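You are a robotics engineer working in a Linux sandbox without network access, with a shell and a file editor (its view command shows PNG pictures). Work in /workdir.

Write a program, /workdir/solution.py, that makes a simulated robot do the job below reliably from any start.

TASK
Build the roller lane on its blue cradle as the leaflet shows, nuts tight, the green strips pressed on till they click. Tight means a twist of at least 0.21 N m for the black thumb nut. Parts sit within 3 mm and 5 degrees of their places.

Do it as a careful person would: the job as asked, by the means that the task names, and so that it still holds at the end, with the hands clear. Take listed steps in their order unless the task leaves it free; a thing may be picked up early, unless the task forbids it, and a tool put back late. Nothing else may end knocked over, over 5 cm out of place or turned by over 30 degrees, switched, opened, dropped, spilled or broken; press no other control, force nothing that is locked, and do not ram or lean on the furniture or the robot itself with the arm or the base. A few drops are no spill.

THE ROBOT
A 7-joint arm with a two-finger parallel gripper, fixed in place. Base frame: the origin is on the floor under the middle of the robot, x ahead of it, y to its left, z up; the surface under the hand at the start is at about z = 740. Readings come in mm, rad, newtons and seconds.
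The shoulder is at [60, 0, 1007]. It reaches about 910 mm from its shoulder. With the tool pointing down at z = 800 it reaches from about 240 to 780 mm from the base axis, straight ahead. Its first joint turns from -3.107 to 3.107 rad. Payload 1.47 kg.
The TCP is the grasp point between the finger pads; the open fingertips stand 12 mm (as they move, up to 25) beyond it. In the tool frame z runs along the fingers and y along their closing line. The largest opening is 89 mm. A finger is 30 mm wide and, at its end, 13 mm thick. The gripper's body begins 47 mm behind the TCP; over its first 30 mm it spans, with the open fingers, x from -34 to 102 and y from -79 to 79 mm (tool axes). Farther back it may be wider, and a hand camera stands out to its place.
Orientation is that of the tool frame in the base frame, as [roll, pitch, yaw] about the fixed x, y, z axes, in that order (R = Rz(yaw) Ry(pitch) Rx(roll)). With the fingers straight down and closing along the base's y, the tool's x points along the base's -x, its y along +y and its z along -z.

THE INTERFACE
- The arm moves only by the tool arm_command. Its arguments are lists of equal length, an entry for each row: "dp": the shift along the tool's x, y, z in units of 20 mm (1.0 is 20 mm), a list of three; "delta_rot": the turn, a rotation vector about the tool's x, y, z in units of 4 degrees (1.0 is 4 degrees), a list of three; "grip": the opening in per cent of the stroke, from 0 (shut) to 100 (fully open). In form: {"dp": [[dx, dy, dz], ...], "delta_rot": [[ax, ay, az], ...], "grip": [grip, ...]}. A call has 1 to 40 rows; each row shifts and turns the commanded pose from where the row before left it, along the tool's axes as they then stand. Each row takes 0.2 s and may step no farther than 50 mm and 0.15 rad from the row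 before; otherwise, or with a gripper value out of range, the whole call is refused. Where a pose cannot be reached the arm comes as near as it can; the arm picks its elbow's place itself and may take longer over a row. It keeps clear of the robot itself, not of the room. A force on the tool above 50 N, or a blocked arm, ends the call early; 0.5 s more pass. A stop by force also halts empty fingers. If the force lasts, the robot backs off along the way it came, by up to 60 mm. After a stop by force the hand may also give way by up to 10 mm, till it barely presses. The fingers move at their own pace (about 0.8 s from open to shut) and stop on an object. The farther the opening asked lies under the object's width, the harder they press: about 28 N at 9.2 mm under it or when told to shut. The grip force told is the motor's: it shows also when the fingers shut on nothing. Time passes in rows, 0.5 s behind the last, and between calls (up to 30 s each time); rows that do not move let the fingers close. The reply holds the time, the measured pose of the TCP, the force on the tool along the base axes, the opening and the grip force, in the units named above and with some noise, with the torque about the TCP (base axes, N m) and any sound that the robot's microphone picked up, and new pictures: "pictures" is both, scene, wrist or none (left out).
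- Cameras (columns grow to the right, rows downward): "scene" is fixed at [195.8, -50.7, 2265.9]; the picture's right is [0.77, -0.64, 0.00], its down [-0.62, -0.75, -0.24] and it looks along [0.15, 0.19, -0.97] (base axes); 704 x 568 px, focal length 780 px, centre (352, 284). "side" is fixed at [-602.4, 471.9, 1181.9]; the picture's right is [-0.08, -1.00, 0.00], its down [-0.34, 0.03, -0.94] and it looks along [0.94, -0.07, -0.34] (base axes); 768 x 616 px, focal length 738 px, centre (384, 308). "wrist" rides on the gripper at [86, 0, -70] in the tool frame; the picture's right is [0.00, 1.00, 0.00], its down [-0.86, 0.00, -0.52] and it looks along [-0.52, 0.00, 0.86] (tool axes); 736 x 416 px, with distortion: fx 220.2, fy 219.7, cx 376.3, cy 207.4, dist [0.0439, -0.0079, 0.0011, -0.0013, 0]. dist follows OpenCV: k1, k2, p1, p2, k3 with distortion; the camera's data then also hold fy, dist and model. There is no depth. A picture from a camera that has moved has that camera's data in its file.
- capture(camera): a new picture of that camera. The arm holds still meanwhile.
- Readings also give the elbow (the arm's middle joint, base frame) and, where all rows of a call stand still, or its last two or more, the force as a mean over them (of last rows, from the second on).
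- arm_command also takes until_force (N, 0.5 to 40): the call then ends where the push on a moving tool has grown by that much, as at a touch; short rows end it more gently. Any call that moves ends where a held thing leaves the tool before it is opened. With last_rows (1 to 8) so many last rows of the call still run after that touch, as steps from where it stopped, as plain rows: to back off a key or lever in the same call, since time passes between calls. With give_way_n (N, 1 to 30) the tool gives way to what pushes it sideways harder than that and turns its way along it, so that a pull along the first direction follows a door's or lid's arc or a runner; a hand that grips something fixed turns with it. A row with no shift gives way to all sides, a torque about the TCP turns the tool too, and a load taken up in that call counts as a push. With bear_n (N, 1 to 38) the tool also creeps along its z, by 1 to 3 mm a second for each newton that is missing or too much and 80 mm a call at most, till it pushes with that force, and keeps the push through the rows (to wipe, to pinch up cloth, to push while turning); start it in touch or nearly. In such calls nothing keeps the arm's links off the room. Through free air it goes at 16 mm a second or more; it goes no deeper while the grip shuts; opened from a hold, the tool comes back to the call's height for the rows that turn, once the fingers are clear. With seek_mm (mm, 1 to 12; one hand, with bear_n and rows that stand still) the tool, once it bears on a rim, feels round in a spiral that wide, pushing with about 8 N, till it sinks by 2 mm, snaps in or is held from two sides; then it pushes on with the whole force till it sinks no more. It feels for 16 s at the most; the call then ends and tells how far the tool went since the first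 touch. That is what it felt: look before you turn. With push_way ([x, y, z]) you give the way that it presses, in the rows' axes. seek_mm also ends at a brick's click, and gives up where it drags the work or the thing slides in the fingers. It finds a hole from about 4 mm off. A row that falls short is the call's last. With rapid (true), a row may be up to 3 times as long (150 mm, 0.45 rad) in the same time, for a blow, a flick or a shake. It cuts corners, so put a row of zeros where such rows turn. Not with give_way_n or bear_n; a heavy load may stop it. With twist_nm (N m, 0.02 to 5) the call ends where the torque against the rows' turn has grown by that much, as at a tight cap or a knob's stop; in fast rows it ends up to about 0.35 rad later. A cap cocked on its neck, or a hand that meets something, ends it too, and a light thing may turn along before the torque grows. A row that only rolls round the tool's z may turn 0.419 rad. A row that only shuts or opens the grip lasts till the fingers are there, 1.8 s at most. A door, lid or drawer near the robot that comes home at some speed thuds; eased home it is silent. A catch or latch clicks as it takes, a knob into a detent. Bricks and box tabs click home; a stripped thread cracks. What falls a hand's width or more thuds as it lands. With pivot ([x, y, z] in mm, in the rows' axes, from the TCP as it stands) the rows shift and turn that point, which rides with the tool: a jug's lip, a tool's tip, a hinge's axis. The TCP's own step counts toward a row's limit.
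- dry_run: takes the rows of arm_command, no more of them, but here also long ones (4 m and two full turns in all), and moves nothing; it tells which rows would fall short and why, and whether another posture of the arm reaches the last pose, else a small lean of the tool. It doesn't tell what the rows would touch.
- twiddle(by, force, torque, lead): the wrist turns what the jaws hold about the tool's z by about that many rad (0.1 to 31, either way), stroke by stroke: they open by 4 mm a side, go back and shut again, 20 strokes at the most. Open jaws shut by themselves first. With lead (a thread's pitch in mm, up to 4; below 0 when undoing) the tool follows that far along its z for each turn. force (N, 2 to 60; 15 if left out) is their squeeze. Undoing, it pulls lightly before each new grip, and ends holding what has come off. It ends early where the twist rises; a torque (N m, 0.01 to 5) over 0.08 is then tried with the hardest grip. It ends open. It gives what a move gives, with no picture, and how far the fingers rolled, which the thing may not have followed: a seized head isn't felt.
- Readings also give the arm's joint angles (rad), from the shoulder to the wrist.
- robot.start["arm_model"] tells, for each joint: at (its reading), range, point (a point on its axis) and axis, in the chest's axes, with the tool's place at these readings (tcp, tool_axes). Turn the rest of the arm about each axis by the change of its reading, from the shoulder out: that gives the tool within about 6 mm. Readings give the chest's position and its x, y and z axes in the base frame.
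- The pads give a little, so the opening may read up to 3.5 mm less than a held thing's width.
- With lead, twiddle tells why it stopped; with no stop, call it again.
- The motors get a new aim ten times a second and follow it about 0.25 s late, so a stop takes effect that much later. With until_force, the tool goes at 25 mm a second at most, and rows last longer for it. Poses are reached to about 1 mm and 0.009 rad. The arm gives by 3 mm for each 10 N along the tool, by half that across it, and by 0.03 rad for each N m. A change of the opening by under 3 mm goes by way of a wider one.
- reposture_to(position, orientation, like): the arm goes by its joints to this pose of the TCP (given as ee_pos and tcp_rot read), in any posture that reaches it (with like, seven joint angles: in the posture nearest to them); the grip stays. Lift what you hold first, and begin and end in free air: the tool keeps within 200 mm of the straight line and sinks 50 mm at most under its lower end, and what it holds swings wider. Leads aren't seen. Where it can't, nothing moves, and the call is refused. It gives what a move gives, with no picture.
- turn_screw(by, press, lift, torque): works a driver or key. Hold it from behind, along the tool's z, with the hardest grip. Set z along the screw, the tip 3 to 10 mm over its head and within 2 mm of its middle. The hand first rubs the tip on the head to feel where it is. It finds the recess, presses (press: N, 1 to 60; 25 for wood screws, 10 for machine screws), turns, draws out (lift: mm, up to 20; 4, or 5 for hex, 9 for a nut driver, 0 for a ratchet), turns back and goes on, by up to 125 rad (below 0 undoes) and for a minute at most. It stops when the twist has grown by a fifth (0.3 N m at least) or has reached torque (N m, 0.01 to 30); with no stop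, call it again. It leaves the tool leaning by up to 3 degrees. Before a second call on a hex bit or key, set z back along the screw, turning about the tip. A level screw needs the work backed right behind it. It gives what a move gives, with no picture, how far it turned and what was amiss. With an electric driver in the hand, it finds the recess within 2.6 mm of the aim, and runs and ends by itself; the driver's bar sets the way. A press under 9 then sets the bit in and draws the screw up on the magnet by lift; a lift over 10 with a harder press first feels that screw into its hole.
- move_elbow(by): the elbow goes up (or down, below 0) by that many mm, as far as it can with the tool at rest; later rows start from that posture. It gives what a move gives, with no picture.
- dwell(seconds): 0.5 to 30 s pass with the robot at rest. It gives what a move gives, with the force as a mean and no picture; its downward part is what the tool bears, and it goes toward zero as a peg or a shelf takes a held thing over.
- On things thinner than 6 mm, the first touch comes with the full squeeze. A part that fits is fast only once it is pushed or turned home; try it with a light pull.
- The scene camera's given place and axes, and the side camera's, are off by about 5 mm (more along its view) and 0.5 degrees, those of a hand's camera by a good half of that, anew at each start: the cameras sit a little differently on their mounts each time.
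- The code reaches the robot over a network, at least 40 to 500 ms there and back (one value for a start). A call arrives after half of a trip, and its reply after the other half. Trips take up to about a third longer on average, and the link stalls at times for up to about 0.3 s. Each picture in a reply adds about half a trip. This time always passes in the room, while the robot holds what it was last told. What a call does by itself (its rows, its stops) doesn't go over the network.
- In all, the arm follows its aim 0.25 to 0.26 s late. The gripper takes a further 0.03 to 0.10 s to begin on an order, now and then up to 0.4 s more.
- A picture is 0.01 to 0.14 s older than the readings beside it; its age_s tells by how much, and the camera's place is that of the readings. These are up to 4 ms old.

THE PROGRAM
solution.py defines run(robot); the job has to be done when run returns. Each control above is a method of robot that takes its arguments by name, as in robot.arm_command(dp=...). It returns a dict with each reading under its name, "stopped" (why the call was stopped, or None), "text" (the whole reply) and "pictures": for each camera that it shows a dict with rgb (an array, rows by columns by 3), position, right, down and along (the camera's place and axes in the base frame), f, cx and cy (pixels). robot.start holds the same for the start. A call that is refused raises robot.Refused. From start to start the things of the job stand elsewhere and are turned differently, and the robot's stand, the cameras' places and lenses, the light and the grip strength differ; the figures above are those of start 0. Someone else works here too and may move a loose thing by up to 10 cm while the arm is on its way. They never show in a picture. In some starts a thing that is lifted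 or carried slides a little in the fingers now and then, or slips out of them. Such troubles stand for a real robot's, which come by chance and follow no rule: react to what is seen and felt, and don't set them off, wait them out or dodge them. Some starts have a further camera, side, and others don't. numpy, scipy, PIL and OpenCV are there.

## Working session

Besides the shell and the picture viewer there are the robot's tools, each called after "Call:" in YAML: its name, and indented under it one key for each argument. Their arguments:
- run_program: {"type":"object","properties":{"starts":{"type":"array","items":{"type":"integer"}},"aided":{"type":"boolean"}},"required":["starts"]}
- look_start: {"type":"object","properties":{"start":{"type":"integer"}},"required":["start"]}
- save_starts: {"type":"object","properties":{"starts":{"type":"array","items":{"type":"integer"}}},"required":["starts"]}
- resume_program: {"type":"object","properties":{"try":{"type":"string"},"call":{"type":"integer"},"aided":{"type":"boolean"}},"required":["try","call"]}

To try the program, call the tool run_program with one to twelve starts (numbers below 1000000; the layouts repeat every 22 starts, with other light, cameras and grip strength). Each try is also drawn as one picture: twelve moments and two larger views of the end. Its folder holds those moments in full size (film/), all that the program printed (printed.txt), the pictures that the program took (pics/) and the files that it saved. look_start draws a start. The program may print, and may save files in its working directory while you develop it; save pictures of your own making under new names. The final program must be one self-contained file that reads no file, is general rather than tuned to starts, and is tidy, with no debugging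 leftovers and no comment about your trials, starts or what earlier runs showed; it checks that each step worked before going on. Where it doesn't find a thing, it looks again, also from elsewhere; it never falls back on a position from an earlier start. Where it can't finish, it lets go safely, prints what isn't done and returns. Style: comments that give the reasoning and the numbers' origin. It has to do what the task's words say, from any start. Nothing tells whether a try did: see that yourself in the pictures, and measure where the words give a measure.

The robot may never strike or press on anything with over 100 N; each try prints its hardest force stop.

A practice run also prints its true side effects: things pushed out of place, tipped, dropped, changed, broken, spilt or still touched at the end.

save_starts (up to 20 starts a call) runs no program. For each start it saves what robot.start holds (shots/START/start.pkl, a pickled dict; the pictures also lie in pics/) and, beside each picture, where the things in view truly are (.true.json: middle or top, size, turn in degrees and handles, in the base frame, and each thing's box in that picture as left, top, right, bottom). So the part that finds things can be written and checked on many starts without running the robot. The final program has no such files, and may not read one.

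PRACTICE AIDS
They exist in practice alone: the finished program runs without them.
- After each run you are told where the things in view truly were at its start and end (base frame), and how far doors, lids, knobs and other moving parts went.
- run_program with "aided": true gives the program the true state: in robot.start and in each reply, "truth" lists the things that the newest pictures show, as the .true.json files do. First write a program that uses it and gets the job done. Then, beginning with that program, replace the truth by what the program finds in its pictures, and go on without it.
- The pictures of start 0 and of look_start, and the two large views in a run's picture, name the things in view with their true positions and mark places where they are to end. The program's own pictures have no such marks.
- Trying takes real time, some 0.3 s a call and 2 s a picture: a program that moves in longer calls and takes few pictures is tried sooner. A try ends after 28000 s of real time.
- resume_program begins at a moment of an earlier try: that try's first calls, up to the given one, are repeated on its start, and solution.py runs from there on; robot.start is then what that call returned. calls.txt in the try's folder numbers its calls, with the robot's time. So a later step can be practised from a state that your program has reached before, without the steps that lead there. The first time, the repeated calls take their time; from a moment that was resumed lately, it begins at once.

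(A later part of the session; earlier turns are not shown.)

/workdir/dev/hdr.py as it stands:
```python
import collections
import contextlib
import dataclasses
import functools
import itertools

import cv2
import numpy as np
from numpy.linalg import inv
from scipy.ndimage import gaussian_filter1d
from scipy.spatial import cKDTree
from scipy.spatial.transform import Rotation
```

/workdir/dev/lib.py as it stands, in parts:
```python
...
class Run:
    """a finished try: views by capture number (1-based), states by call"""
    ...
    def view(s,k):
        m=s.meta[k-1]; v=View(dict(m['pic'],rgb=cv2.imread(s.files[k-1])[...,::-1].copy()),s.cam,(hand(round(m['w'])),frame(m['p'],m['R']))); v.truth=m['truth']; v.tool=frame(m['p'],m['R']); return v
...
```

```bash
cd /workdir && cat src/70_hand.py
```

```text
# ---------------------------------------------------------------- looking, carrying and gripping

FLATTEST = -np.cos(np.radians(59))                  # leaning more, the gripper's body would touch the bench


@dataclasses.dataclass
class Grasp:
    cost: float
    tool: np.ndarray           # where the hand shuts
    grip: np.ndarray           # the tool's pose in the part's frame once it has shut
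    width: int                 # of the part between the pads
    opening: int
    goal: np.ndarray           # where the part is to go


class Worker:
    """The arm and the hand camera at the bench."""

    def __init__(self, robot):
        self.robot, self.arm, self.bench, self.camera = robot, Arm(robot), Bench(), Camera()
        self.kin, self.cradle = self.arm.kin, None
        self.held, self.grip, self.width, self.origin = None, None, None, None

    # -- getting about

    def bodies(self):
        """The shapes that move with the tool, each with its pose in the tool frame."""
        return [(hand(round(self.arm.width)), np.eye(4))] + ([(self.held.kind.shape, inv(self.grip))] if self.held else [])

    def travel(self, goal):
        """Up, across and down, as low as passes everything: what slips from there does not fall far."""
        bench, start, bodies = self.bench, self.arm.aim, self.bodies()
        # A held part may have slid down or tipped.  At 50 mm it also passes over a nut that someone has moved.
        margin, lowest = (14, 50) if self.held else (6, 0)
        for over_cradle, height in itertools.product((False, True), range(lowest, 320, 15)):
            A, B = (lifted(T, max(0, BENCH + height - min(bottom(s, T @ D) for s, D in bodies))) for T in (start, goal))
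            # Over the cradle there is room to turn even a rail round.
            hub = [frame((*bench.site[:2, 3], T[2, 3]), T[:3, :3]) for T in (A, B)] if over_cradle else []
            stops = [A] + hub + [B]
            way = [T for P, Q in zip(stops, stops[1:]) for T in self.kin.between(P, Q, 15, 4, self.arm.roll)]
            if all(bench.room(s, T @ D, self.held, margin) >= margin for T in way[::-4] + way for s, D in bodies) \
                    and all(self.kin.solve(T) is not None for T in way[::-8]):
                for T in stops + [goal]:
                    if distance(T, self.arm.aim) > 0.2 or angle_between(T, self.arm.aim) > 0.1:
                        self.arm.move(T, 25 if self.held else 40)
                return
        raise Trouble("there is no clear way")

    def capture(self):
        picture = self.robot.capture(camera="wrist")["pictures"]["wrist"]
        return View(picture, self.camera, (hand(round(self.arm.width)), self.arm.pose))

    def look(self, point, facing, away, side=0.0, leans=(0, 15, 30, 45, -15, -30)):
        """A view, as a list, of the point from `away` mm; empty if the arm gets to no such place."""
        for lean in leans:
            # The fingers fill the picture's lower part, so the point is put 12 degrees over its middle.
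            T = hand_down(point, facing, lean) @ frame(away * np.array([0.33, 0, -0.94]) + (0, side, 0) - CAMERA_AT)
            if self.kin.reaches(T) and self.bench.room(hand(round(self.arm.width)), T, most=20) >= 20:
                with contextlib.suppress(Trouble):
                    self.travel(T)
                    return [self.capture()]
        return []

    def toward_robot(self, point):
        return self.kin.bearing(point) + 180

    def look_about(self, point, away):
        """Views of the point from three places in a triangle, so that any edge is seen from two sides."""
        facing = self.toward_robot(point)
        for away in (away, away + 50):
            views = (self.look(point, facing, away, 0, leans=(38, -22, 50))
                     + self.look(point, facing, away, -0.35 * away) + self.look(point, facing, away, 0.35 * away))
            if len(views) > 1:
                return views
        raise Trouble("the camera does not get there")

    # -- finding things

    def spot_cradle(self, views, near):
        """The cradle's pose if the views show it within 300 mm of that frame, else None."""
        for _, T in Plan(views, near, (-300, 300), (-300, 300)).candidates(CRADLE, np.eye(4), 10, 360, 1):
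            T = fit(CRADLE, T, views, LEVEL)
            if match(CRADLE, T, views)[0] > 0.5:
                return T
        return None

    def find_cradle(self):
        """Seeks the cradle in the start's pictures, else from a ring of places, and takes a look at it."""
        start, kin = self.robot.start, self.kin
        views = [View(picture, Camera(), (hand(round(start["width"])), pose_of(start)) if name == "wrist" else None)
                 for name, picture in start["pictures"].items()]
        # Nothing is known yet of what stands on the bench; the leaflet, 264 mm high, is the tallest thing.
        self.arm.move(lifted(self.arm.aim, max(1, BENCH + 310 - self.arm.aim[2, 3])))
        self.arm.jaws(0)
        self.bench.site = shift(*self.arm.aim[:2, 3], BENCH)
        for bearing in (None, 0, 45, -45, 90):
            if bearing is not None:
                point = apply(shift(*kin.shoulder[:2], BENCH) @ spin(2, bearing), (450, 0, 0))
                views = self.look(point, bearing + 180, 380, leans=(15, 30))
            plan = Plan(views, shift(*kin.shoulder[:2], BENCH), (-400, 800), (-800, 800), 5.0)
            for _, guess in plan.candidates(CRADLE, np.eye(4), 10, 360, 1) if views else ():
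                above = self.look(guess[:3, 3], self.toward_robot(guess[:3, 3]), 380, leans=(15, 30, 0))
                T = self.spot_cradle(above, guess) if above else None
                if T is not None:
                    return T
        raise Trouble("the cradle was not found")

    def track_cradle(self, views):
        """The cradle stands loose: it creeps as parts go on, and someone may move it.  What is on it goes along."""
        bench, cradle = self.bench, self.cradle
        T, agreement = bench.follow(cradle, views, 4)
        if agreement < 0.4:
            views = self.look_about(cradle.middle, 290)
            T, agreement = bench.follow(cradle, views, 10)
            T = T if agreement >= 0.4 else self.spot_cradle(views, cradle.pose)
        if T is None:
            raise Trouble("the cradle was not found")
        motion = T @ inv(cradle.pose)
        for thing in bench.things:
            if thing.fitted:
                thing.pose = motion @ thing.pose

    def overview(self):
        """Views of the whole bench from high up, which keeps the hand over the leaflet."""
        views = []
        for x, y in ((-380, 0), (-380, 210), (0, 190), (380, 210), (380, 0), (0, 0)):
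            point = apply(self.bench.site, (x, y, 0))
            for nearer in (0, 80, 160):
                aim = point + nearer * unit((self.kin.shoulder - point) * (1, 1, 0))
                view = self.look(aim, self.toward_robot(aim), 375, leans=(18, 30, 0))
                views += view
                if view:
                    break
        return views

    def survey(self):
        """Finds the cradle, sets the hand camera right by it, and finds all the other things."""
        bench, cradle = self.bench, self.find_cradle()
        bench.site = cradle if apply(inv(cradle), self.kin.shoulder)[1] < 0 else cradle @ spin(2, 180)
        self.arm.repose()
        views = self.overview()
        # Seen from all round, an error of the camera's mount shows apart from the cradle's own place.
        point = apply(cradle, (20, 0, 16))
        for turn, lean in ((-125, 0), (-65, 25), (0, -10), (65, 25), (125, 0)):
            views += self.look(point, self.toward_robot(point) + turn, 215, leans=(lean, 10))
        cradle = fit(CRADLE, fit(CRADLE, cradle, views, LEVEL), views, LEVEL, reach=5, calibrate=True)
        if min(match(CRADLE, cradle, [view])[0] for view in views[-5:]) < 0.5:
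            self.camera.mount = np.zeros(6)
            raise Trouble("the cradle did not stay in its place")
        self.cradle = Thing(CRADLES, cradle, fitted=True)
        bench.things.append(self.cradle)
        bench.discover(views, *SITE)
        bench.chart(views)

    def search(self, near=None):
        """Looks for what is missing: about the place where it was last known, then all over the bench."""
        bench = self.bench
        self.arm.jaws(0)
        for point in ([] if near is None else [near]) + [None]:
            views = self.overview() if point is None else self.look_about(np.r_[point[:2], BENCH], 270)
            area = SITE if point is None else [(c - 300, c + 300) for c in apply(inv(bench.site), point)[:2]]
            bench.recheck(views, point)
            for anywhere in (False, True):
                bench.discover(views, *area, anywhere)
                if not any(bench.missing(kind) for kind in SOUGHT if kind.grips):
                    return

    def lose(self, thing, why):
        """Forgets where a thing was and seeks it; the step then starts afresh."""
        self.bench.things.remove(thing)
        self.search(thing.middle)
        raise Trouble(f"the {thing.kind.name} {why}")

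    # -- picking up

    def plan(self, thing, goals, worst=np.inf):
        """The best grasp with which the thing can be taken from where it lies to one of the goals, or None."""
        kind, bench, kin = thing.kind, self.bench, self.kin
        near = [(shape, inv(T)) for shape, T in bench.shapes(thing) if gap(shape, T, kind.shape, thing.pose, 45) < 45]
        lies = bench.room(kind.shape, lifted(thing.pose, 2), thing, 0)

        def room(opening, T):
            return min(bench.room(hand(opening), lifted(T, dz), thing) for dz in (0, 12, 30))

        @functools.lru_cache(maxsize=None)
        def goal_for(i):
            _, grip, width = kind.grips[i]
            # The goals come best first, but one that spares the last joint a quarter turn moves up by 20.
            for k in sorted(range(len(goals)), key=lambda k: k + 10 * (abs(kin.roll(goals[k] @ grip)) // 45)):
                T = goals[k] @ grip
                if T[2, 2] < FLATTEST and kin.reaches(T) and room(min(width + 6, STROKE), T) > 0.5:
                    return goals[k]
            return None

        best = None
        for cost, i, twist, opening in kind.options:
            if cost >= worst:
                break
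            _, grip, width = kind.grips[i]
            tool = thing.pose @ twist @ grip
            cost += abs(kin.roll(tool)) / 100
            # The quick tests come first.
            if cost >= worst or tool[2, 2] > FLATTEST or bottom(hand(opening), tool) < BENCH + 0.5 \
                    or any(shape.gap(apply(D @ tool, fingers(opening)), 1) < 0.5 for shape, D in near) \
                    or goal_for(i) is None or not kin.reaches(tool) or not kin.reaches(lifted(tool, 60)):
                continue
            spare = min(room(opening, tool), bench.room(hand(width), tool, thing))
            # A part that the pads turn must have room for that.
            cost += 2 * max(3.5 - spare, 0) + max(lies - bench.room(kind.shape, lifted(thing.pose @ twist, 2), thing, 0), 0)
            if spare > 0.5 and cost < worst and gap(hand(opening), tool, kind.shape, thing.pose) > 0.5:
                best, worst = Grasp(cost, tool, grip, width, opening, goal_for(i)), cost
        return best

    def hover(self, thing, grasp):
        """How far over the grasp the open fingers are clear of the thing's top."""
        return apply(thing.pose, thing.kind.shape.hull)[:, 2].max() + 10 - bottom(hand(grasp.opening), grasp.tool)

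    def approach(self, thing, goals, worst):
        """Measures the thing anew and brings the open hand over it.  Tells the grasp, if there is one."""
        arm, bench, kind = self.arm, self.bench, thing.kind
        arm.jaws(kind.grips[0][2] + 12)
        views = self.look_about(thing.middle, 175 + 0.3 * kind.shape.radius)
        arm.repose()
        pose, agreement = bench.measure(thing, views)
        if agreement < 0.35:
            self.lose(thing, "was not where it had been")
        thing.pose = pose
        if bench.recheck(views, thing.middle):
            self.search(thing.middle)
        grasp = self.plan(thing, goals, worst)
        if grasp is None:
            return None
        arm.jaws(grasp.opening)
        self.travel(lifted(grasp.tool, self.hover(thing, grasp)))
        # Someone may have moved it while the hand was on its way.
        views.append(self.capture())
        seen, agreement = bench.follow(thing, views[-1:], 15)
        if agreement < 0.25 or distance(seen, pose) > 5 or angle_between(seen, pose) > 5:
            self.lose(thing, "was not under the hand")
        thing.pose = bench.measure(thing, views, 4)[0]
        grasp.tool = thing.pose @ inv(pose) @ grasp.tool
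        return grasp

    def pick(self, thing, goals, worst=np.inf):
        """Takes the thing up so that it can go to one of the goals, and tells which; None if no grasp allows that."""
        arm, kind, grasp = self.arm, thing.kind, self.approach(thing, goals, worst)
        if grasp is None:
            return None
        rise = self.hover(thing, grasp)
        arm.settle(lifted(grasp.tool, rise - 6))
        if arm.feel(6 - rise, 6, 2.5) and arm.pose[2, 3] > grasp.tool[2, 3] + 2.5:
            arm.move(lifted(arm.aim, rise), 10)
            raise Trouble(f"the fingers met something on the way down to the {kind.name}")
        arm.jaws(0)
        # The pads centre the part and square it to them; along them it stays as it lay.
        slack = (inv(grasp.tool) @ arm.pose)[:3, 3]
        self.held, self.width, self.origin = thing, grasp.width, thing.pose
        self.grip = grasp.grip @ shift(slack[0], 0, slack[2])
        self.check_hold()
        # Straight out of its holder or notch.  No part weighs over 3 N, so one that pulls back is fast.
        if arm.feel(45 if kind is STOPS else 20, 9, 5) and self.holds():
            thing.fast = True
            self.let_go()
            raise Trouble(f"the {kind.name} is held fast")
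        self.check_hold()
        return grasp.goal

    def holds(self):
        # The pads give, so the opening reads up to 3.5 mm less than the part's width.
        return max(self.width - 4, 1.5) < self.arm.width < self.width + 2.5

    def check_hold(self):
        self.held.pose = self.arm.pose @ inv(self.grip)
        if not self.holds():
            raise Trouble(f"the {self.held.kind.name} is not in the fingers")

    def carry(self, goal, height):
        """Brings the held part over its goal, and sees there how it sits in the fingers by now."""
        self.travel(lifted(goal, height) @ self.grip)
        self.check_hold()
        view = self.capture()
        slide = slide_in_fingers(self.held.kind.shape, self.held.pose, self.arm.pose @ shift(z=17), view)
        if np.linalg.norm(slide[:3, 3]) > 1.6 or angle_between(slide, np.eye(4)) > 2.5:        # less is noise
            self.grip = self.grip @ shift(z=17) @ inv(slide) @ shift(z=-17)
        return view

    def let_go(self):
        """Opens just enough to free the part, and draws the fingers up."""
        thing, self.held = self.held, None
        thing.pose = self.arm.pose @ inv(self.grip)
        self.arm.jaws(min(self.width + 6, STROKE))
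        self.arm.move(lifted(self.arm.aim, 30), 8)

    def put_down(self, goal):
        """Sets the held part down by feel."""
        height = 35 if self.held.kind is STOPS else 20                     # clear of its holder or of a notch
        self.carry(goal, height)
        self.arm.settle(lifted(goal, height - 4) @ self.grip)
        self.arm.feel(-height - 2, 4, 2)
        self.check_hold()
        self.let_go()

    def put_by(self, thing):
        """Moves a thing to a free spot near the robot; one that has fallen over, upright if that can be done."""
        kind, shoulder = thing.kind, self.kin.shoulder
        for rest in {NUTS: [np.eye(4), LYING_NUT], STOPS: [LYING_STOP]}.get(kind, [kind.rests[0][0]]):
            # Lying with its top toward the robot, it can be set upright next.
            spots = [T for T in self.bench.free_spots(thing, rest, self.cradle.pose, shoulder)
                     if rest[2, 2] > 0.9 or T[:2, 2] @ unit(shoulder[:2] - T[:2, 3]) > 0.3]
            goal = self.pick(thing, spots)
            if goal is not None:
                thing.put_by = True
                return self.put_down(goal)
        raise Trouble(f"there is no grasp for the {kind.name}")

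    def empty_hand(self):
        """After a mishap: puts a part back where it was taken from, or seeks the one that was lost."""
        thing = self.held
        if thing is not None and self.holds():
            self.put_down(self.origin)
        elif thing is not None:
            self.let_go()
            self.bench.things.remove(thing)
            self.search(thing.middle)
```

```bash
cd /workdir && cat src/80_build.py; cat dev/hook.py; cat dev/lib.py; cat dev/ed.py; cat mk.sh
```

```text
# ---------------------------------------------------------------- building the lane

THREAD_PITCH = 1.25            # M8; a nut sinks by this much in a turn
TIGHT = (0.31, 0.31, 0.27)     # N m: the 0.21 asked and room for the reading's noise; less if the pads slip first
AWKWARD = 6.0                  # a grasp that costs more is used only to lay the part down in the open
TRIES = 8                      # for each part


def sits(thing, seat, slack=0.0):
    """Whether the thing is in its seat, or at most `slack` over it.

    Studs, slots and the pocket leave a part 1 mm of play, and one that has missed them lies at least
    5 mm off.  The limits lie between the two, as pictures tell a place to about 1.5 mm."""
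    off = inv(seat) @ thing.pose
    axis = 2 if thing.kind is NUTS else 0              # a nut or a roller may stand at any turn about its own axis
    aligned = off[axis, axis] if len(thing.kind.turns) == 1 else abs(off[axis, axis])
    return np.linalg.norm(off[:2, 3]) < 4 and -4 < off[2, 3] < slack + 3 and aligned > np.cos(np.radians(4)) \
        and (off[2, 2] > 0.99 or thing.kind in (WHITES, REDS))


class Builder(Worker):
    """The leaflet's steps, each checked before the next."""

    def __init__(self, robot):
        super().__init__(robot)
        self.parts = [None] * len(STEPS)               # the thing that each step has built in

    def seat(self, step):
        return self.cradle.pose @ STEPS[step][1]

    def clear_lane(self):
        """Puts by whatever would be in the way of the lane, or could hardly be got at beside it."""
        bench = self.bench
        for thing in bench.loose():
            if thing.kind is RAILS or thing not in bench.things \
                    or gap(thing.kind.shape, thing.pose, LANE, self.cradle.pose, 45) >= 45:
                continue
            turn = [kind for kind, _ in STEPS].index(thing.kind)
            ghosts = [Thing(STEPS[step][0], self.seat(step)) for step in range(turn)]
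            in_the_way = any(gap(thing.kind.shape, thing.pose, t.kind.shape, t.pose) < 5 for t in ghosts)
            bench.things += ghosts
            grasp = None if in_the_way else self.plan(thing, [thing.pose], 2 * AWKWARD)
            del bench.things[-len(ghosts):]
            if grasp is None or grasp.cost > AWKWARD and self.plan(thing, [thing.pose], grasp.cost - 2):
                self.put_by(thing)

    def insert(self, seat):
        """Lowers the held part into its seat by feel; where it is caught, tries a little to the side."""
        arm, thing, kind = self.arm, self.held, self.held.kind
        agreement, share = self.bench.match(self.cradle, [self.carry(seat, kind.entry + 14)])
        if share > 0.12 and agreement < 0.2:
            raise Trouble("the cradle is not where it was")

        def height():
            self.check_hold()
            return thing.pose[2, 3] - seat[2, 3]

        for x, y in kind.probes:
            arm.settle(lifted(seat @ shift(x, y), kind.entry + 3) @ self.grip, 6)
            arm.feel(-kind.entry - 13, 10 if kind is STRIPS else 5)
            if kind.seek and kind.home < height() < kind.entry + 4:
                arm.seek(kind.seek)
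                arm.feel(-max(height(), 0) - 4, 7)
            if kind is STRIPS:
                # One that has clicked also holds against a light pull; one that has not comes up with it.
                thing.fast = height() < kind.home and ("snap" in str(arm.reply.get("heard")) or arm.feel(6, 5))
                if thing.fast:
                    return
            elif height() < kind.home:
                return
            arm.move(lifted(arm.aim, kind.entry + 3 - height()), 6)
        raise Trouble(f"the {kind.name} does not go into its seat")

    def roll(self, degrees, sink=0.0, **how):
        """Turns the tool about its own axis, in rows just under the 0.419 rad that are allowed."""
        n = int(abs(degrees) / 23) + 1
        return self.arm.rows([self.arm.aim @ shift(z=sink * k / n) @ spin(2, degrees * k / n)
                              for k in range(1, n + 1)], **how)

    def tighten(self, nut):
        """Runs the nut down in long strokes with a light grip, then twists it tight."""
        arm = self.arm
        # The pads then cover 8 mm of the head, and stay over the rail's teeth till the nut is down.
        top = nut.pose[:3, 3] + 61 * UP
        T = hand_down(top, self.toward_robot(top))
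        arm.jaws(39)
        self.travel(lifted(T, 25))
        arm.settle(lifted(T, 15))
        if arm.feel(-15, 6, 2.5):
            arm.move(lifted(T, 25), 8)
            raise Trouble("the fingers met something on the way down to the nut")
        for _ in range(9):                             # 7.4 mm of thread are 7.4 strokes of 290 degrees
            self.roll(-145 - arm.roll)
            # Asked 3.5 mm under the head's width, the pads slip on it before the thread can come to harm.
            arm.jaws(26.5)
            seated = self.roll(290, THREAD_PITCH * 290 / 360, twist_nm=0.1)
            arm.jaws(39)
            if seated:
                break
        self.roll(-60 - arm.roll)
        for torque in TIGHT:
            arm.note(self.robot.twiddle(by=20, force=15, torque=torque, lead=THREAD_PITCH))
            arm.aim, arm.opening = arm.pose, arm.width
            nut.fast = "torque asked" in str(arm.reply["stopped"])
            if nut.fast:
                break
        arm.move(lifted(arm.aim, 30), 8)

    def inspect(self, thing, step):
        """Looks how the thing sits at its seat."""
        bench, kind = self.bench, thing.kind
        # It is sought first in the seat itself, turned the way it went in.
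        turn = min(kind.turns, key=lambda turn: angle_between(self.seat(step) @ spin(2, turn), thing.pose))
        thing.pose = self.seat(step) @ spin(2, turn)
        for away in (170, 220):
            views = self.look_about(thing.middle, away + 0.3 * kind.shape.radius)
            if kind in (RAILS, NUTS):
                self.track_cradle(views)
            thing.pose, agreement = bench.measure(thing, views)
            if agreement > 0.3 and sits(thing, self.seat(step)):
                return
        if agreement < 0.4:
            self.lose(thing, "is not in its seat")
        raise Trouble(f"the {kind.name} does not sit right")

    def check_rollers(self):
        """The strips will lock the rollers in, so first all must still be in their slots."""
        views = [view for x in (-80, 80) for view in self.look_about(apply(self.cradle.pose, (x, 0, 37)), 190)]
        self.track_cradle(views)
        for step, thing in enumerate(self.parts):
            if STEPS[step][0] in (WHITES, REDS):
                thing.pose, agreement = self.bench.measure(thing, views, 4)
                if agreement < 0.3 or not sits(thing, self.seat(step)):
                    thing.fitted, self.parts[step] = False, None
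                    self.inspect(thing, step)
                    thing.fitted, self.parts[step] = True, thing

    def bring(self, step):
        """Fetches a part for the step, and leaves it in its seat."""
        kind, seat = STEPS[step][0], self.seat(step)
        parts = sorted(self.bench.loose(kind), key=lambda t: np.linalg.norm(t.middle - seat[:3, 3]))
        if not parts:
            raise Trouble(f"no {kind.name} was found")
        seats = [seat @ spin(2, turn) for turn in kind.turns]
        # A part that lies on the lane must go first.  Else one with a plain grasp does, which frees the others.
        if gap(kind.shape, parts[0].pose, LANE, self.cradle.pose) > 0:
            grasps = [self.plan(t, seats, AWKWARD) for t in parts]
            parts = [parts[np.argmin([max(g.cost, 2) if g else np.inf for g in grasps])]]
        thing = parts[0]
        goal = self.pick(thing, seats, np.inf if thing.put_by or kind is STOPS else AWKWARD)
        if goal is None:
            self.put_by(thing)
            raise Trouble(f"the {kind.name} had to be laid down and taken anew")
        self.insert(goal)
        self.let_go()
        # The seat has centred it, but only the touch has told its height.
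        thing.pose = lifted(goal, max(thing.pose[2, 3] - goal[2, 3], 7 if kind is NUTS else 0))
        return thing

    def install(self, step):
        """One try at a step."""
        bench, kind = self.bench, STEPS[step][0]
        if bench.missing(kind):
            self.search()
        if kind is RAILS:
            self.clear_lane()
        for other in bench.loose():
            if other.kind is not kind and gap(other.kind.shape, other.pose, kind.shape, self.seat(step)) < 5:
                self.put_by(other)
        if kind is STRIPS and STEPS[step - 1][0] is not STRIPS:
            self.check_rollers()
        # After a mishap the part may be in place already, or the nut on its thread.
        there = [t for t in bench.loose(kind)
                 if sits(t, self.seat(step), 8 if kind is NUTS else 0) and (t.fast or kind is not STRIPS)]
        thing = there[0] if there else self.bring(step)
        if kind is NUTS:
            self.tighten(thing)
        self.inspect(thing, step)
        if kind is NUTS and not thing.fast:
            raise Trouble("the nut does not get tight")
        thing.fitted, self.parts[step] = True, thing

    def build(self):
        """Goes on with the first step that is not done, and sets things right after each try that fails."""
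        failures, amiss = collections.Counter(), False
        while None in self.parts and max(failures.values(), default=0) < TRIES:
            step = self.parts.index(None)
            try:
                self.empty_hand()
                if not self.cradle:
                    self.survey()
                elif amiss:
                    self.track_cradle(self.look_about(self.cradle.middle, 230))
                    if failures[step] in (3, 5):       # something may lie in the way that is thought to be elsewhere
                        self.search()
                self.install(step)
                amiss = False
            except (Trouble, self.robot.Refused) as trouble:
                print(f"Part {step + 1} ({STEPS[step][0].name}): {trouble}.")
                failures[step] += 1
                amiss = True

    def withdraw(self):
        """Leaves the hand empty and well over the bench."""
        with contextlib.suppress(Trouble, self.robot.Refused):
            if self.held and self.holds():
                self.put_down(self.origin)
        with contextlib.suppress(Trouble, self.robot.Refused):
            if self.held:
                self.arm.feel(BENCH - self.held.pose[2, 3], 4, 4)
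                self.let_go()
            self.arm.move(lifted(self.arm.aim, max(1, BENCH + 200 - self.arm.aim[2, 3])))


def run(robot):
    builder = Builder(robot)
    builder.build()
    builder.withdraw()
    undone = [f"{step + 1} ({kind.name})" for step, (kind, _) in enumerate(STEPS) if not builder.parts[step]]
    print("Not done: parts " + ", ".join(undone) + "." if undone else "The lane is built.")


# ======== development hook (not part of the final program)
import pickle, sys, time, traceback
np.set_printoptions(suppress=True, precision=1, linewidth=200)
import builtins
LOG=[]
def _log(*a,**k):
    if not LOG: LOG.append(open('log.txt','w'))
    builtins.print(*a,file=LOG[0],flush=True)
def print(*a,file=None,**k):
    if file is not None: return builtins.print(*a,file=file,**k)
    _log(*a)
    if str(a[0]).startswith(('Part','Not done','The lane')): builtins.print(f'{SPY.t:.0f}',str(a[0])[:100],flush=True)
SKIP=('t','ee_pos','tcp_rot','contact_force','torque','width','gripper_force','joint angles','elbow','chest position','chest axes',"joints allow a turn about the tool's z of",'mean force','truth')
class Spy:
    def __init__(s,robot): s.r=robot; s.start=robot.start; s.Refused=robot.Refused; s.log=open('moves.txt','w'); s.n=0; s.t=0; s.truth=[]; s.pics=0; s.last=robot.start; s.meta=[]
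    def __getattr__(s,name):
        f=getattr(s.r,name)
        def call(**kw):
            s.n+=1
            try: r=f(**kw)
            except s.Refused as e:
                print(f'{s.t:.0f} #{s.n} REFUSED {name} {e}'); raise
            s.t=r.get('t',s.t)
            if name=='capture':
                s.pics+=1; s.truth=r.get('truth',[])
                s.meta.append(dict(n=s.n,p=s.last['ee_pos'],R=pose_of(s.last)[:3,:3],w=s.last['width'],pic={k:v for k,v in r['pictures']['wrist'].items() if k!='rgb'},truth=s.truth))
                pickle.dump(s.meta,open('meta.pkl','wb'))
                print(f'{s.t:.1f} #{s.n} capture {s.pics}',file=s.log,flush=True); return r
            s.last=r
            extra=[l[:110] for l in r['text'].split('\n') if l.split(':')[0] not in SKIP]
            o={k:v for k,v in kw.items() if k not in('dp','delta_rot','grip','position','orientation','like')}
            line=f"{s.t:.1f} #{s.n} {name[:4]} n={len(kw.get('dp',[]))} {o or ''} p={r['ee_pos']} F={r['contact_force']} M={r['torque']} w={r['width']} q3={r['joint angles'][2]:.2f} q7={r['joint angles'][6]:.2f} {extra or ''}"
            print(line,file=s.log,flush=True)
            if (r['stopped'] and not o) or 'heard' in r or name=='twiddle': print('     ',line)
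            return r
        return call
OFF={'cradle':shift(x=37,z=17.5),'rail':shift(y=-8,z=17),'guide strip':shift(z=11),'end stop':spin(2,90)@shift(z=33),'thumb nut':shift(z=22)}
def vs_truth(kind,T):
    X=T@OFF.get(kind.name,np.eye(4)); c=[t for t in SPY.truth if kind.name.split()[-1] in t['name']]
    if not c: return ''
    t=min(c,key=lambda t:np.linalg.norm(t['centre']-X[:3,3])); e=X[:3,:3].T@(X[:3,3]-t['centre'])
    return f" err{e} yaw {(heading(X[:3,0])-t['yaw']+90)%180-90:.1f} tilt {t['tilt']} " if np.linalg.norm(e)<40 else ' no truth'
def rel(T):
    D=inv(B.bench.site)@T; return f"{D[:3,3]} y{heading(D[:3,0]):.1f} p{np.degrees(np.arcsin(np.clip(D[2,0],-1,1))):.1f} r{np.degrees(np.arcsin(np.clip(D[2,1],-1,1))):.1f}"
def say(*a): _log(f'{SPY.t:.0f} #{SPY.n} p{SPY.pics}',*a)
def after(cls,name,f):
    old=getattr(cls,name)
    def new(self,*a,**k):
        t=time.process_time(); r=old(self,*a,**k); f(self,r,time.process_time()-t,*a,**k); return r
    setattr(cls,name,new)
def before(cls,name,f):
    old=getattr(cls,name)
    def new(self,*a,**k): f(self,*a,**k); return old(self,*a,**k)
    setattr(cls,name,new)
def _m(tag):
    def f(self,r,dt,thing,views,*a,**k):
        if thing in self.things: say('  '+tag,len(views),thing.kind.name,rel(r[0]),f'm{r[1]:.2f} moved {distance(thing.pose,r[0]):.1f}',vs_truth(thing.kind,r[0]))
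    return f
after(Bench,'measure',_m('measure')); after(Bench,'follow',_m('follow'))
after(Bench,'match',lambda s,r,dt,t,v: t.kind is CRADLES and say(f'  cradle match {r[0]:.2f} share {r[1]:.2f}'))
after(Arm,'seek',lambda s,r,dt,*a: say('  seek',rel(s.pose@inv(B.grip)),s.reply['stopped'][:50] if s.reply['stopped'] else None))
KINDS={k.name:k for k in SOUGHT+[CRADLES,HOLDERS]}
def dump(s,step):
    say(f'==== STEP {step+1}',STEPS[step][0].name)
    b=s.bench; pickle.dump(dict(things=[(t.kind.name,t.pose,t.fitted,t.put_by,t.fast) for t in b.things],parts=[b.things.index(t) if t else None for t in s.parts],site=b.site,inland=b.inland,mount=s.camera.mount,votes=s.camera.votes,level=s.camera.level,model=SPY.start['arm_model'],step=step,aim=s.arm.aim),open(f'state_{SPY.n+N0}.pkl','wb'))
def restore(s,f):
    d=pickle.load(open(f,'rb')); b=s.bench; b.things=[Thing(KINDS[n],*r) for n,*r in d['things']]; s.parts=[None if i is None else b.things[i] for i in d['parts']]
    b.site,b.inland,s.camera.mount,s.camera.votes,s.camera.level=[d[k] for k in('site','inland','mount','votes','level')]; b.plan=Plan([],b.site,*SITE,cell=5.0); s.cradle=b.things[0]; return d
N0=0
before(Builder,'install',dump)
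def _d(self,r,dt,views,xs,ys,anywhere=False):
    say('discover',len(views),anywhere,f'{dt:.0f}s missing',{k.name:self.missing(k) for k in SOUGHT if self.missing(k)})
    for t in self.things:
        if not hasattr(t,'told'): t.told=1; print('      ',t.kind.name,rel(t.pose))
after(Bench,'discover',_d)
after(Bench,'recheck',lambda s,r,dt,*a: r and say('GONE',[(t.kind.name,rel(t.pose)) for t in r]))
after(Worker,'survey',lambda s,r,dt: (say('mount',s.camera.mount[:3],np.degrees(s.camera.mount[3:]).round(2).tolist(),s.camera.tint.round(2).tolist()),pickle.dump(dict(mount=s.camera.mount,votes=s.camera.votes,cradle=s.cradle.pose),open('cal.pkl','wb'))))
def _p(s,r,dt,thing,goals,*a):
    if r is None: (dt>2 or sys._getframe(2).f_code.co_name=='approach') and say('  plan',thing.kind.name,'None',f'{dt:.1f}s')
    else:
        D=inv(thing.pose)@r.tool
        if (dt>2 or r.cost>2) and sys._getframe(2).f_code.co_name=='approach': say('  plan',thing.kind.name,D[:3,3],'dir',D[:3,2].round(2).tolist(),r.opening,f'cost {r.cost:.1f}',f'roll {s.kin.roll(r.tool):.0f} {dt:.1f}s')
after(Worker,'plan',_p)
before(Worker,'pick',lambda s,t,g,*a: say('PICK',t.kind.name,rel(t.pose)))
before(Worker,'put_down',lambda s,g: say('PUT DOWN',rel(g)))
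before(Worker,'search',lambda s,near=None: say('SEARCH',near))
_sl=slide_in_fingers
def slide_in_fingers(shape,T,pads,view):
    r=_sl(shape,T,pads,view); say('  slide',r[:3,3],f'{np.degrees(np.arcsin(r[0,2])):.0f} deg','planned',vs_truth(B.held.kind,T)); return r
def _f(s,r,dt,dz,force,step=1):
    if B.held is not None: say('  feel',r,rel(s.pose@inv(B.grip)),'F',s.reply['contact_force'],'M',s.reply['torque'])
    elif r: say('  feel empty stopped',rel(s.pose))
after(Arm,'feel',_f)
after(Builder,'roll',lambda s,r,dt,*a,**k: r and say('  roll stopped',rel(s.arm.pose),s.arm.reply['torque']))
_init=Builder.__init__
def _i(self,robot):
    global B; B=self; _init(self,robot)
Builder.__init__=_i
_run=run
def run(robot):
    global SPY; SPY=Spy(robot); t=time.time()
    try: _run(SPY)
    except Exception: traceback.print_exc(file=sys.stdout)
    say('END cpu',round(time.process_time()),'real',round(time.time()-t))
import sys
import pickle,glob,sys,time
sys.path.insert(0,'/workdir')
for f in ['dev/hdr.py']+sorted(glob.glob('src/*.py')): exec(compile(open(f).read(),f,'exec'))
from tools_m import montage
cv2.setNumThreads(1)
np.set_printoptions(suppress=True,precision=2,linewidth=200)
def mkviews(V,cam):
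    return [View(v['pic'],cam,(hand(round(v['w'])),frame(v['p'],v['R']))) for v in V]
COL=dict(wood=(30,60,110),tan=(90,170,220),pale=(255,255,255),dark=(200,0,200),blue=(255,80,0),green=(0,255,0),red=(0,0,255),yellow=(0,255,255))
def classes(m):
    im=np.zeros(m['wood'].shape+(3,))
    for k,c in COL.items():
        a=(m[k]/(255 if m[k].dtype==np.uint8 else 1))[...,None]*(0.5 if k=='dark' else 1); im=im*(1-a)+a*np.array(c)
    return im.astype(np.uint8)
def draw(v,things,s=1,im=None):
    if im is None: im=cv2.resize((255*(v.rgb[...,::-1]/255)**0.75).astype(np.uint8),None,fx=s,fy=s,interpolation=cv2.INTER_CUBIC)
    for sh,T in things:
        o=Outline(v,sh,T)
        for (x,y),r in zip((o.uv+0.5)*s-0.5,o.rim): cv2.circle(im,(int(x*16),int(y*16)),12,(0,255,255) if r else (255,0,255),-1,cv2.LINE_AA,4)
    return im
OFFS={'cradle':shift(x=37,z=17.5),'rail':shift(y=-8,z=17),'guide strip':shift(z=11),'end stop':spin(2,90)@shift(z=33),'thumb nut':shift(z=22)}
KINDS={k.name:k for k in SOUGHT+[CRADLES,HOLDERS]}
class Run:
    """a finished try: views by capture number (1-based), states by call"""
    def __init__(s,name):
        s.d='runs/'+name; s.meta=pickle.load(open(s.d+'/meta.pkl','rb')); s.cam=Camera()
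        s.files=sorted(glob.glob(s.d+'/pics/*_wrist.png'),key=lambda f:int(f.split('/')[-1].split('_')[0]))[-len(s.meta):]
        try: c=pickle.load(open(s.d+'/cal.pkl','rb')); s.cam.mount,s.cam.votes=c['mount'],c['votes']
        except Exception: pass
    def view(s,k):
        m=s.meta[k-1]; v=View(dict(m['pic'],rgb=cv2.imread(s.files[k-1])[...,::-1].copy()),s.cam,(hand(round(m['w'])),frame(m['p'],m['R']))); v.truth=m['truth']; v.tool=frame(m['p'],m['R']); return v
    def builder(s,call):
        d=pickle.load(open(f'{s.d}/state_{call}.pkl','rb'))
        class R: pass
        r=R(); r.start=pickle.load(open('shots/0/start.pkl','rb')); r.start['arm_model']=d['model']; w=Builder(r); b=w.bench
        b.things=[Thing(KINDS[n],*q) for n,*q in d['things']]; w.parts=[None if i is None else b.things[i] for i in d['parts']]
        b.site,b.inland=d['site'],d['inland']; b.plan=Plan([],b.site,*SITE,cell=5.0); w.cradle=b.things[0]; w.camera=s.cam; return w
def true_pose(v,kind,near):
    c=[t for t in v.truth if kind.name.split()[-1] in t['name']]
    if not c: return None
    t=min(c,key=lambda t:np.linalg.norm(t['centre']-near[:3,3])); off=OFFS.get(kind.name,np.eye(4))
    return min((frame(t['centre'])@spin(2,t['yaw']+a)@inv(off) for a in (0,180)),key=lambda T:angle_between(T,near))
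def crop(v,things,p,s=4,half=70):
    im=draw(v,things,s); u=v.project(np.array([p]))[0]*s; im=cv2.copyMakeBorder(im,*[half*s]*4,cv2.BORDER_CONSTANT); x,y=int(np.clip(u[0],0,736*s)),int(np.clip(u[1],0,416*s))
    return im[y:y+2*half*s,x:x+2*half*s]
def sub(p,a,b,n=1):
    p='/workdir/src/'+p if '/' not in p else p
    s=open(p).read(); assert s.count(a)>=1,(p,a)
    if n==1: assert s.count(a)==1,(p,a,s.count(a))
    open(p,'w').write(s.replace(a,b))
#!/bin/sh
cat dev/hdr.py src/*.py > final.py
if [ "$1" = final ]; then cp final.py solution.py; else cat final.py dev/hook.py $1 > solution.py; fi
python3 -m pyflakes final.py 2>/dev/null; python3 -c "import solution"
```

```bash
cd /workdir && head -60 runs/019_start2/log.txt | cut -c1-260; ls runs/019_start2; sed -n 40,52p runs/019_start2/moves.txt | cut -c1-300
```

```text
67 #27 p12 discover 11 False 50s missing {'thumb nut': 3}
       cradle [7.6 1.  0.3] y-0.0 p0.1 r-0.1
       rail [  5.9 168.2   0.3] y-3.7 p0.0 r0.3
       rail [ 79.4 261.    0.5] y179.1 p-0.0 r0.0
       leaflet [121.3 333.8   7.3] y2.4 p0.0 r59.7
       guide strip [521.   68.7   0.6] y79.7 p0.0 r-0.1
       guide strip [437.2 131.4   0.2] y94.3 p-0.0 r-5.4
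       end stop [290.9 202.9   9.5] y86.5 p-0.0 r-0.0
       holder [290.9 202.9   9.5] y86.5 p-0.0 r-0.0
       red roller [-323.9  231.5   11. ] y167.8 p-0.0 r-0.0
       red roller [-318.7 -106.1   11. ] y5.0 p0.0 r0.0
       white roller [-444.1   15.6   11.2] y148.3 p0.0 r-0.0
       white roller [-320.6  126.6   20.3] y161.0 p-2.2 r-0.0
       white roller [-431.   171.    11.2] y86.5 p0.0 r-0.0
       white roller [-154.3  -22.9   11.4] y99.5 p0.0 r-0.0
       white roller [-264.3   -5.3   22.9] y90.0 p0.0 r-0.0
       white roller [-218.3  137.5   22.7] y90.1 p-0.1 r-0.0
       thumb nut [206.6 183.5   0.3] y-0.0 p0.0 r0.0
       tray [-287.7   65.9    0. ] y0.0 p-0.2 r-0.1
67 #27 p12 mount [ 2.9  2.  -5.3] [0.12, 0.48, 0.12] [0.39, -0.53]
67 #27 p12 ==== STEP 1 rail
67 #27 p12 PICK white roller [-154.3  -22.9   11.4] y99.5 p0.0 r-0.0
110 #35 p15   measure 3 white roller [-154.   -22.5   11.6] y99.4 p0.0 r-0.0 m0.87 moved 0.5  err[ 0.3 -1.3  0.5] yaw 0.4 tilt 8 
114 #38 p16   follow 1 white roller [-154.   -22.3   11.6] y99.5 p0.1 r-0.0 m0.74 moved 0.2  err[ 0.5 -1.3  0.5] yaw 0.5 tilt 8 
114 #38 p16   measure 4 white roller [-154.   -22.4   11.6] y99.5 p0.0 r-0.0 m0.82 moved 0.2  err[ 0.5 -1.3  0.5] yaw 0.4 tilt 8 
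124 #43 p16   feel False [-153.4  -23.4   31.3] y99.4 p-0.1 r-0.2 F [0.3, 0.0, 0.7] M [0.0, -0.02, 0.0]
124 #43 p16 PUT DOWN [265. -15.  11.] y90.0 p0.0 r-0.0
Part 1 (rail): a move ended early (None).
131 #46 p16 PUT DOWN [-154.   -22.4   11.6] y99.5 p0.0 r-0.0
      133.2 #48 arm_ n=17  p=[482.4, 190.4, 808.6] F=[0.0, 0.5, 0.9] M=[0.03, -0.06, -0.02] w=21.5 q3=-0.28 q7=-0.42 ['stops so far: 1, the hardest at 50 N', 'stopped in row 3: the force on the tool passed its limit at 50 N (the readings are from after the sto
Part 1 (rail): a move ended early (stopped in row 3: the force on the tool passed its limit at 50 N (the readings are from after the stop); the commanded pose is now the measured one).
133 #48 p16 PUT DOWN [-154.   -22.4   11.6] y99.5 p0.0 r-0.0
140 #52 p17   slide [-1.5  0.  -2. ] 6 deg planned  err[ 1.2  0.7 -2.3] yaw -0.4 tilt 10 
145 #54 p17   feel True [-153.9  -22.6   12. ] y99.5 p-0.1 r0.2 F [0.0, -0.2, 1.0] M [-0.01, -0.04, -0.02]
156 #62 p20   follow 3 cradle [7.7 0.9 0.3] y-0.0 p0.0 r0.0 m0.69 moved 0.2  err[ 0.5 -0.2  0.7] yaw -0.0 tilt 0 
156 #62 p20 ==== STEP 1 rail
156 #62 p20 PICK white roller [-153.9  -22.6   12. ] y99.5 p-0.1 r0.2
168 #70 p23   measure 3 white roller [-152.9  -21.5   11.4] y99.5 p0.0 r-0.0 m0.87 moved 1.6  err[ 0.5 -1.6  0.3] yaw -0.5 tilt 8 
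172 #73 p24   follow 1 white roller [-153.1  -21.7   11.4] y99.5 p0.0 r-0.0 m0.84 moved 0.2  err[ 0.4 -1.5  0.4] yaw -0.5 tilt 8 
172 #73 p24   measure 4 white roller [-153.   -21.6   11.4] y99.5 p0.0 r-0.0 m0.85 moved 0.1  err[ 0.5 -1.6  0.3] yaw -0.5 tilt 8 
185 #80 p24   feel False [-153.9  -22.3   30.2] y99.5 p-0.2 r-0.1 F [0.2, 0.6, -0.8] M [-0.01, 0.04, -0.04]
185 #80 p24 PUT DOWN [265. -15.  11.] y90.0 p0.0 r-0.0
192 #84 p25   slide [-1.   0.   0.5] 1 deg planned  err[0.7 0.2 0.7] yaw -0.0 tilt 9 
198 #86 p25   feel True [265.6 -14.8  12.5] y90.0 p0.0 r-0.1 F [-0.3, 0.3, 0.5] M [-0.01, 0.02, -0.01]
201 #88 p25 PICK rail [  5.9 168.2   0.3] y-3.7 p0.0 r0.3
214 #96 p28   measure 3 rail [  5.9 167.7   0.8] y-3.7 p0.0 r0.2 m0.96 moved 0.7  err[0.8 0.2 0.6] yaw 0.3 tilt 0 
220 #99 p29   follow 1 rail [  7.7 168.1   0.7] y-3.8 p0.0 r0.2 m0.96 moved 1.9  err[2.6 0.7 0.5] yaw 0.2 tilt 0 
220 #99 p29   measure 4 rail [  5.9 167.7   0.8] y-3.7 p0.0 r0.2 m0.95 moved 0.1  err[0.8 0.3 0.6] yaw 0.3 tilt 0 
231 #103 p29   feel False [  4.8 167.3  19.8] y-3.7 p-0.1 r-0.0 F [-0.1, -0.7, -2.7] M [-0.01, 0.04, -0.01]
235 #107 p30   slide [ 0.   0.  -1.5] 0 deg planned  err[0.7 0.2 0.4] yaw -0.1 tilt 0 
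235 #107 p30   cradle match 0.68 share 0.44
244 #110 p30   feel True [ 8.  80.7 16.7] y-0.1 p-0.1 r0.1 F [-0.7, -0.6, 1.1] M [0.23, 0.27, 0.16]
258 #119 p33   follow 3 cradle [7.8 1.1 0.4] y-0.0 p0.1 r0.0 m0.73 moved 0.3  err[0.6 0.  0.8] yaw -0.0 tilt 0 
258 #119 p33   measure 3 rail [ 7.7 80.9 16.7] y-0.0 p0.1 r0.5 m0.95 moved 1.1  err[1.  0.2 0.5] yaw -0.0 tilt 0 
258 #119 p33 ==== STEP 2 rail
258 #119 p33 PICK rail [ 79.4 261.    0.5] y179.1 p-0.0 r0.0
279 #129 p36   measure 3 rail [ 79.6 260.8   0.6] y179.0 p-0.0 r0.0 m0.98 moved 0.3  err[-0.9  0.2  0.4] yaw 0.0 tilt 0 
279 #129 p36   plan rail [ -0.  -27.8  32.4] dir [-0.0, -0.14, -0.99] 21 cost 4.6 roll -89 0.8s
287 #132 p37   follow 1 rail [ 79.6 261.1   1. ] y179.0 p-0.0 r0.3 m0.98 moved 0.5  err[-1.  -0.1  0.7] yaw -0.1 tilt 0 
287 #132 p37   measure 4 rail [ 79.5 260.9   0.5] y179.0 p-0.1 r0.0 m0.98 moved 0.2  err[-0.8  0.2  0.2] yaw -0.0 tilt 0 
cal.pkl
calls.txt
film
film.png
log.txt
meta.pkl
moves.txt
pics
printed.txt
solution.py
state_119.pkl
state_152.pkl
state_248.pkl
state_27.pkl
state_333.pkl
state_420.pkl
state_453.pkl
state_486.pkl
state_532.pkl
state_565.pkl
state_611.pkl
state_62.pkl
state_644.pkl
state_677.pkl
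117.8 #40 arm_ n=1  p=[195.6, 464.5, 789.7] F=[-0.6, 0.4, 0.2] M=[0.0, -0.01, 0.02] w=34.4 q3=0.06 q7=0.36 
120.4 #41 arm_ n=9 {'until_force': 6} p=[195.8, 464.3, 768.6] F=[0.6, 0.3, 0.2] M=[-0.01, -0.02, -0.01] w=34.4 q3=0.06 q7=0.37 
121.9 #42 arm_ n=1  p=[195.9, 464.3, 768.6] F=[-0.9, -0.1, 0.3] M=[-0.01, -0.03, 0.02] w=21.5 q3=0.06 q7=0.37 
123.7 #43 arm_ n=5 {'until_force': 9} p=[195.0, 463.6, 788.3] F=[0.3, 0.0, 0.7] M=[0.0, -0.02, 0.0] w=21.5 q3=0.07 q7=0.37 
125.1 #44 arm_ n=2  p=[195.2, 464.0, 817.2] F=[0.3, 0.2, -0.7] M=[-0.02, 0.0, 0.03] w=21.5 q3=0.07 q7=0.36 
129.4 #45 arm_ n=17  p=[495.6, 173.0, 818.5] F=[-0.2, 0.5, -0.8] M=[-0.01, -0.01, -0.05] w=21.5 q3=-0.30 q7=-0.49 
130.6 #46 arm_ n=2  p=[505.9, 175.6, 807.7] F=[-2.1, -2.3, 31.1] M=[0.13, -0.48, -0.03] w=21.5 q3=-0.29 q7=-0.50 
131.8 #47 arm_ n=1  p=[501.3, 175.3, 809.0] F=[1.9, 0.4, 11.9] M=[0.15, -0.35, 0.03] w=21.5 q3=-0.29 q7=-0.50 
133.2 #48 arm_ n=17  p=[482.4, 190.4, 808.6] F=[0.0, 0.5, 0.9] M=[0.03, -0.06, -0.02] w=21.5 q3=-0.28 q7=-0.42 ['stops so far: 1, the hardest at 50 N', 'stopped in row 3: the force on the tool passed its limit at 50 N (the readings are from after the stop); the c']
134.4 #49 arm_ n=1  p=[482.6, 191.0, 819.3] F=[0.1, 0.1, -1.3] M=[0.01, 0.0, -0.02] w=21.5 q3=-0.28 q7=-0.41 ['stops so far: 1, the hardest at 50 N']
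138.5 #50 arm_ n=16  p=[194.7, 462.9, 817.8] F=[-0.3, 0.1, -0.5] M=[0.04, 0.01, -0.03] w=21.5 q3=0.10 q7=0.36 ['stops so far: 1, the hardest at 50 N']
139.7 #51 arm_ n=2  p=[195.2, 464.4, 789.8] F=[0.3, -0.9, -1.0] M=[0.0, 0.0, 0.0] w=21.5 q3=0.06 q7=0.36 ['stops so far: 1, the hardest at 50 N']
139.7 #52 capture 17
```

```bash
cd /workdir && export OMP_NUM_THREADS=1 OPENBLAS_NUM_THREADS=1 && cat tools_m.py | head -20; for d in runs/019_*; do echo $d $(grep -m1 discover $d/log.txt); done
cat > dev/n1.py <<'E'
exec(open('dev/lib.py').read())
R=Run('019_start2')
V=[R.view(k) for k in range(2,13)]
ims=[(255*(v.rgb[...,::-1]/255)**0.75).astype(np.uint8) for v in V[:6]]
cv2.imwrite('t.png',np.vstack([np.hstack(ims[i:i+2]) for i in (0,2,4)]))
E
python3 dev/n1.py
```

```text
import cv2, numpy as np
def montage(paths, cols, out, scale=1.0, labels=None):
    ims=[cv2.imread(p) if isinstance(p,str) else p for p in paths]
    h=max(i.shape[0] for i in ims); w=max(i.shape[1] for i in ims)
    rows=(len(ims)+cols-1)//cols
    M=np.zeros((rows*h,cols*w,3),np.uint8)
    for k,i in enumerate(ims):
        i=i.copy()
        if labels: cv2.putText(i,str(labels[k]),(5,22),0,0.7,(0,255,255),2)
        M[k//cols*h:k//cols*h+i.shape[0],k%cols*w:k%cols*w+i.shape[1]]=i
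    if scale!=1: M=cv2.resize(M,None,fx=scale,fy=scale,interpolation=cv2.INTER_AREA if scale<1 else cv2.INTER_CUBIC)
    cv2.imwrite(out,M)
runs/019_start1 61 #27 p12 discover 11 False 50s missing {}
runs/019_start10 64 #27 p12 discover 11 False 52s missing {}
runs/019_start11 58 #27 p12 discover 11 False 52s missing {}
runs/019_start13 60 #28 p12 discover 11 False 51s missing {}
runs/019_start14 62 #27 p12 discover 11 False 49s missing {}
runs/019_start15 67 #27 p12 discover 11 False 47s missing {'red roller': 1, 'white roller': 1}
runs/019_start2 67 #27 p12 discover 11 False 50s missing {'thumb nut': 3}
runs/019_start3 63 #27 p12 discover 11 False 53s missing {}
runs/019_start4 62 #27 p12 discover 11 False 51s missing {'guide strip': 1}
runs/019_start7 59 #27 p12 discover 11 False 53s missing {}
runs/019_start8 60 #27 p12 discover 11 False 52s missing {}
runs/019_start9 65 #27 p12 discover 11 False 54s missing {}
```

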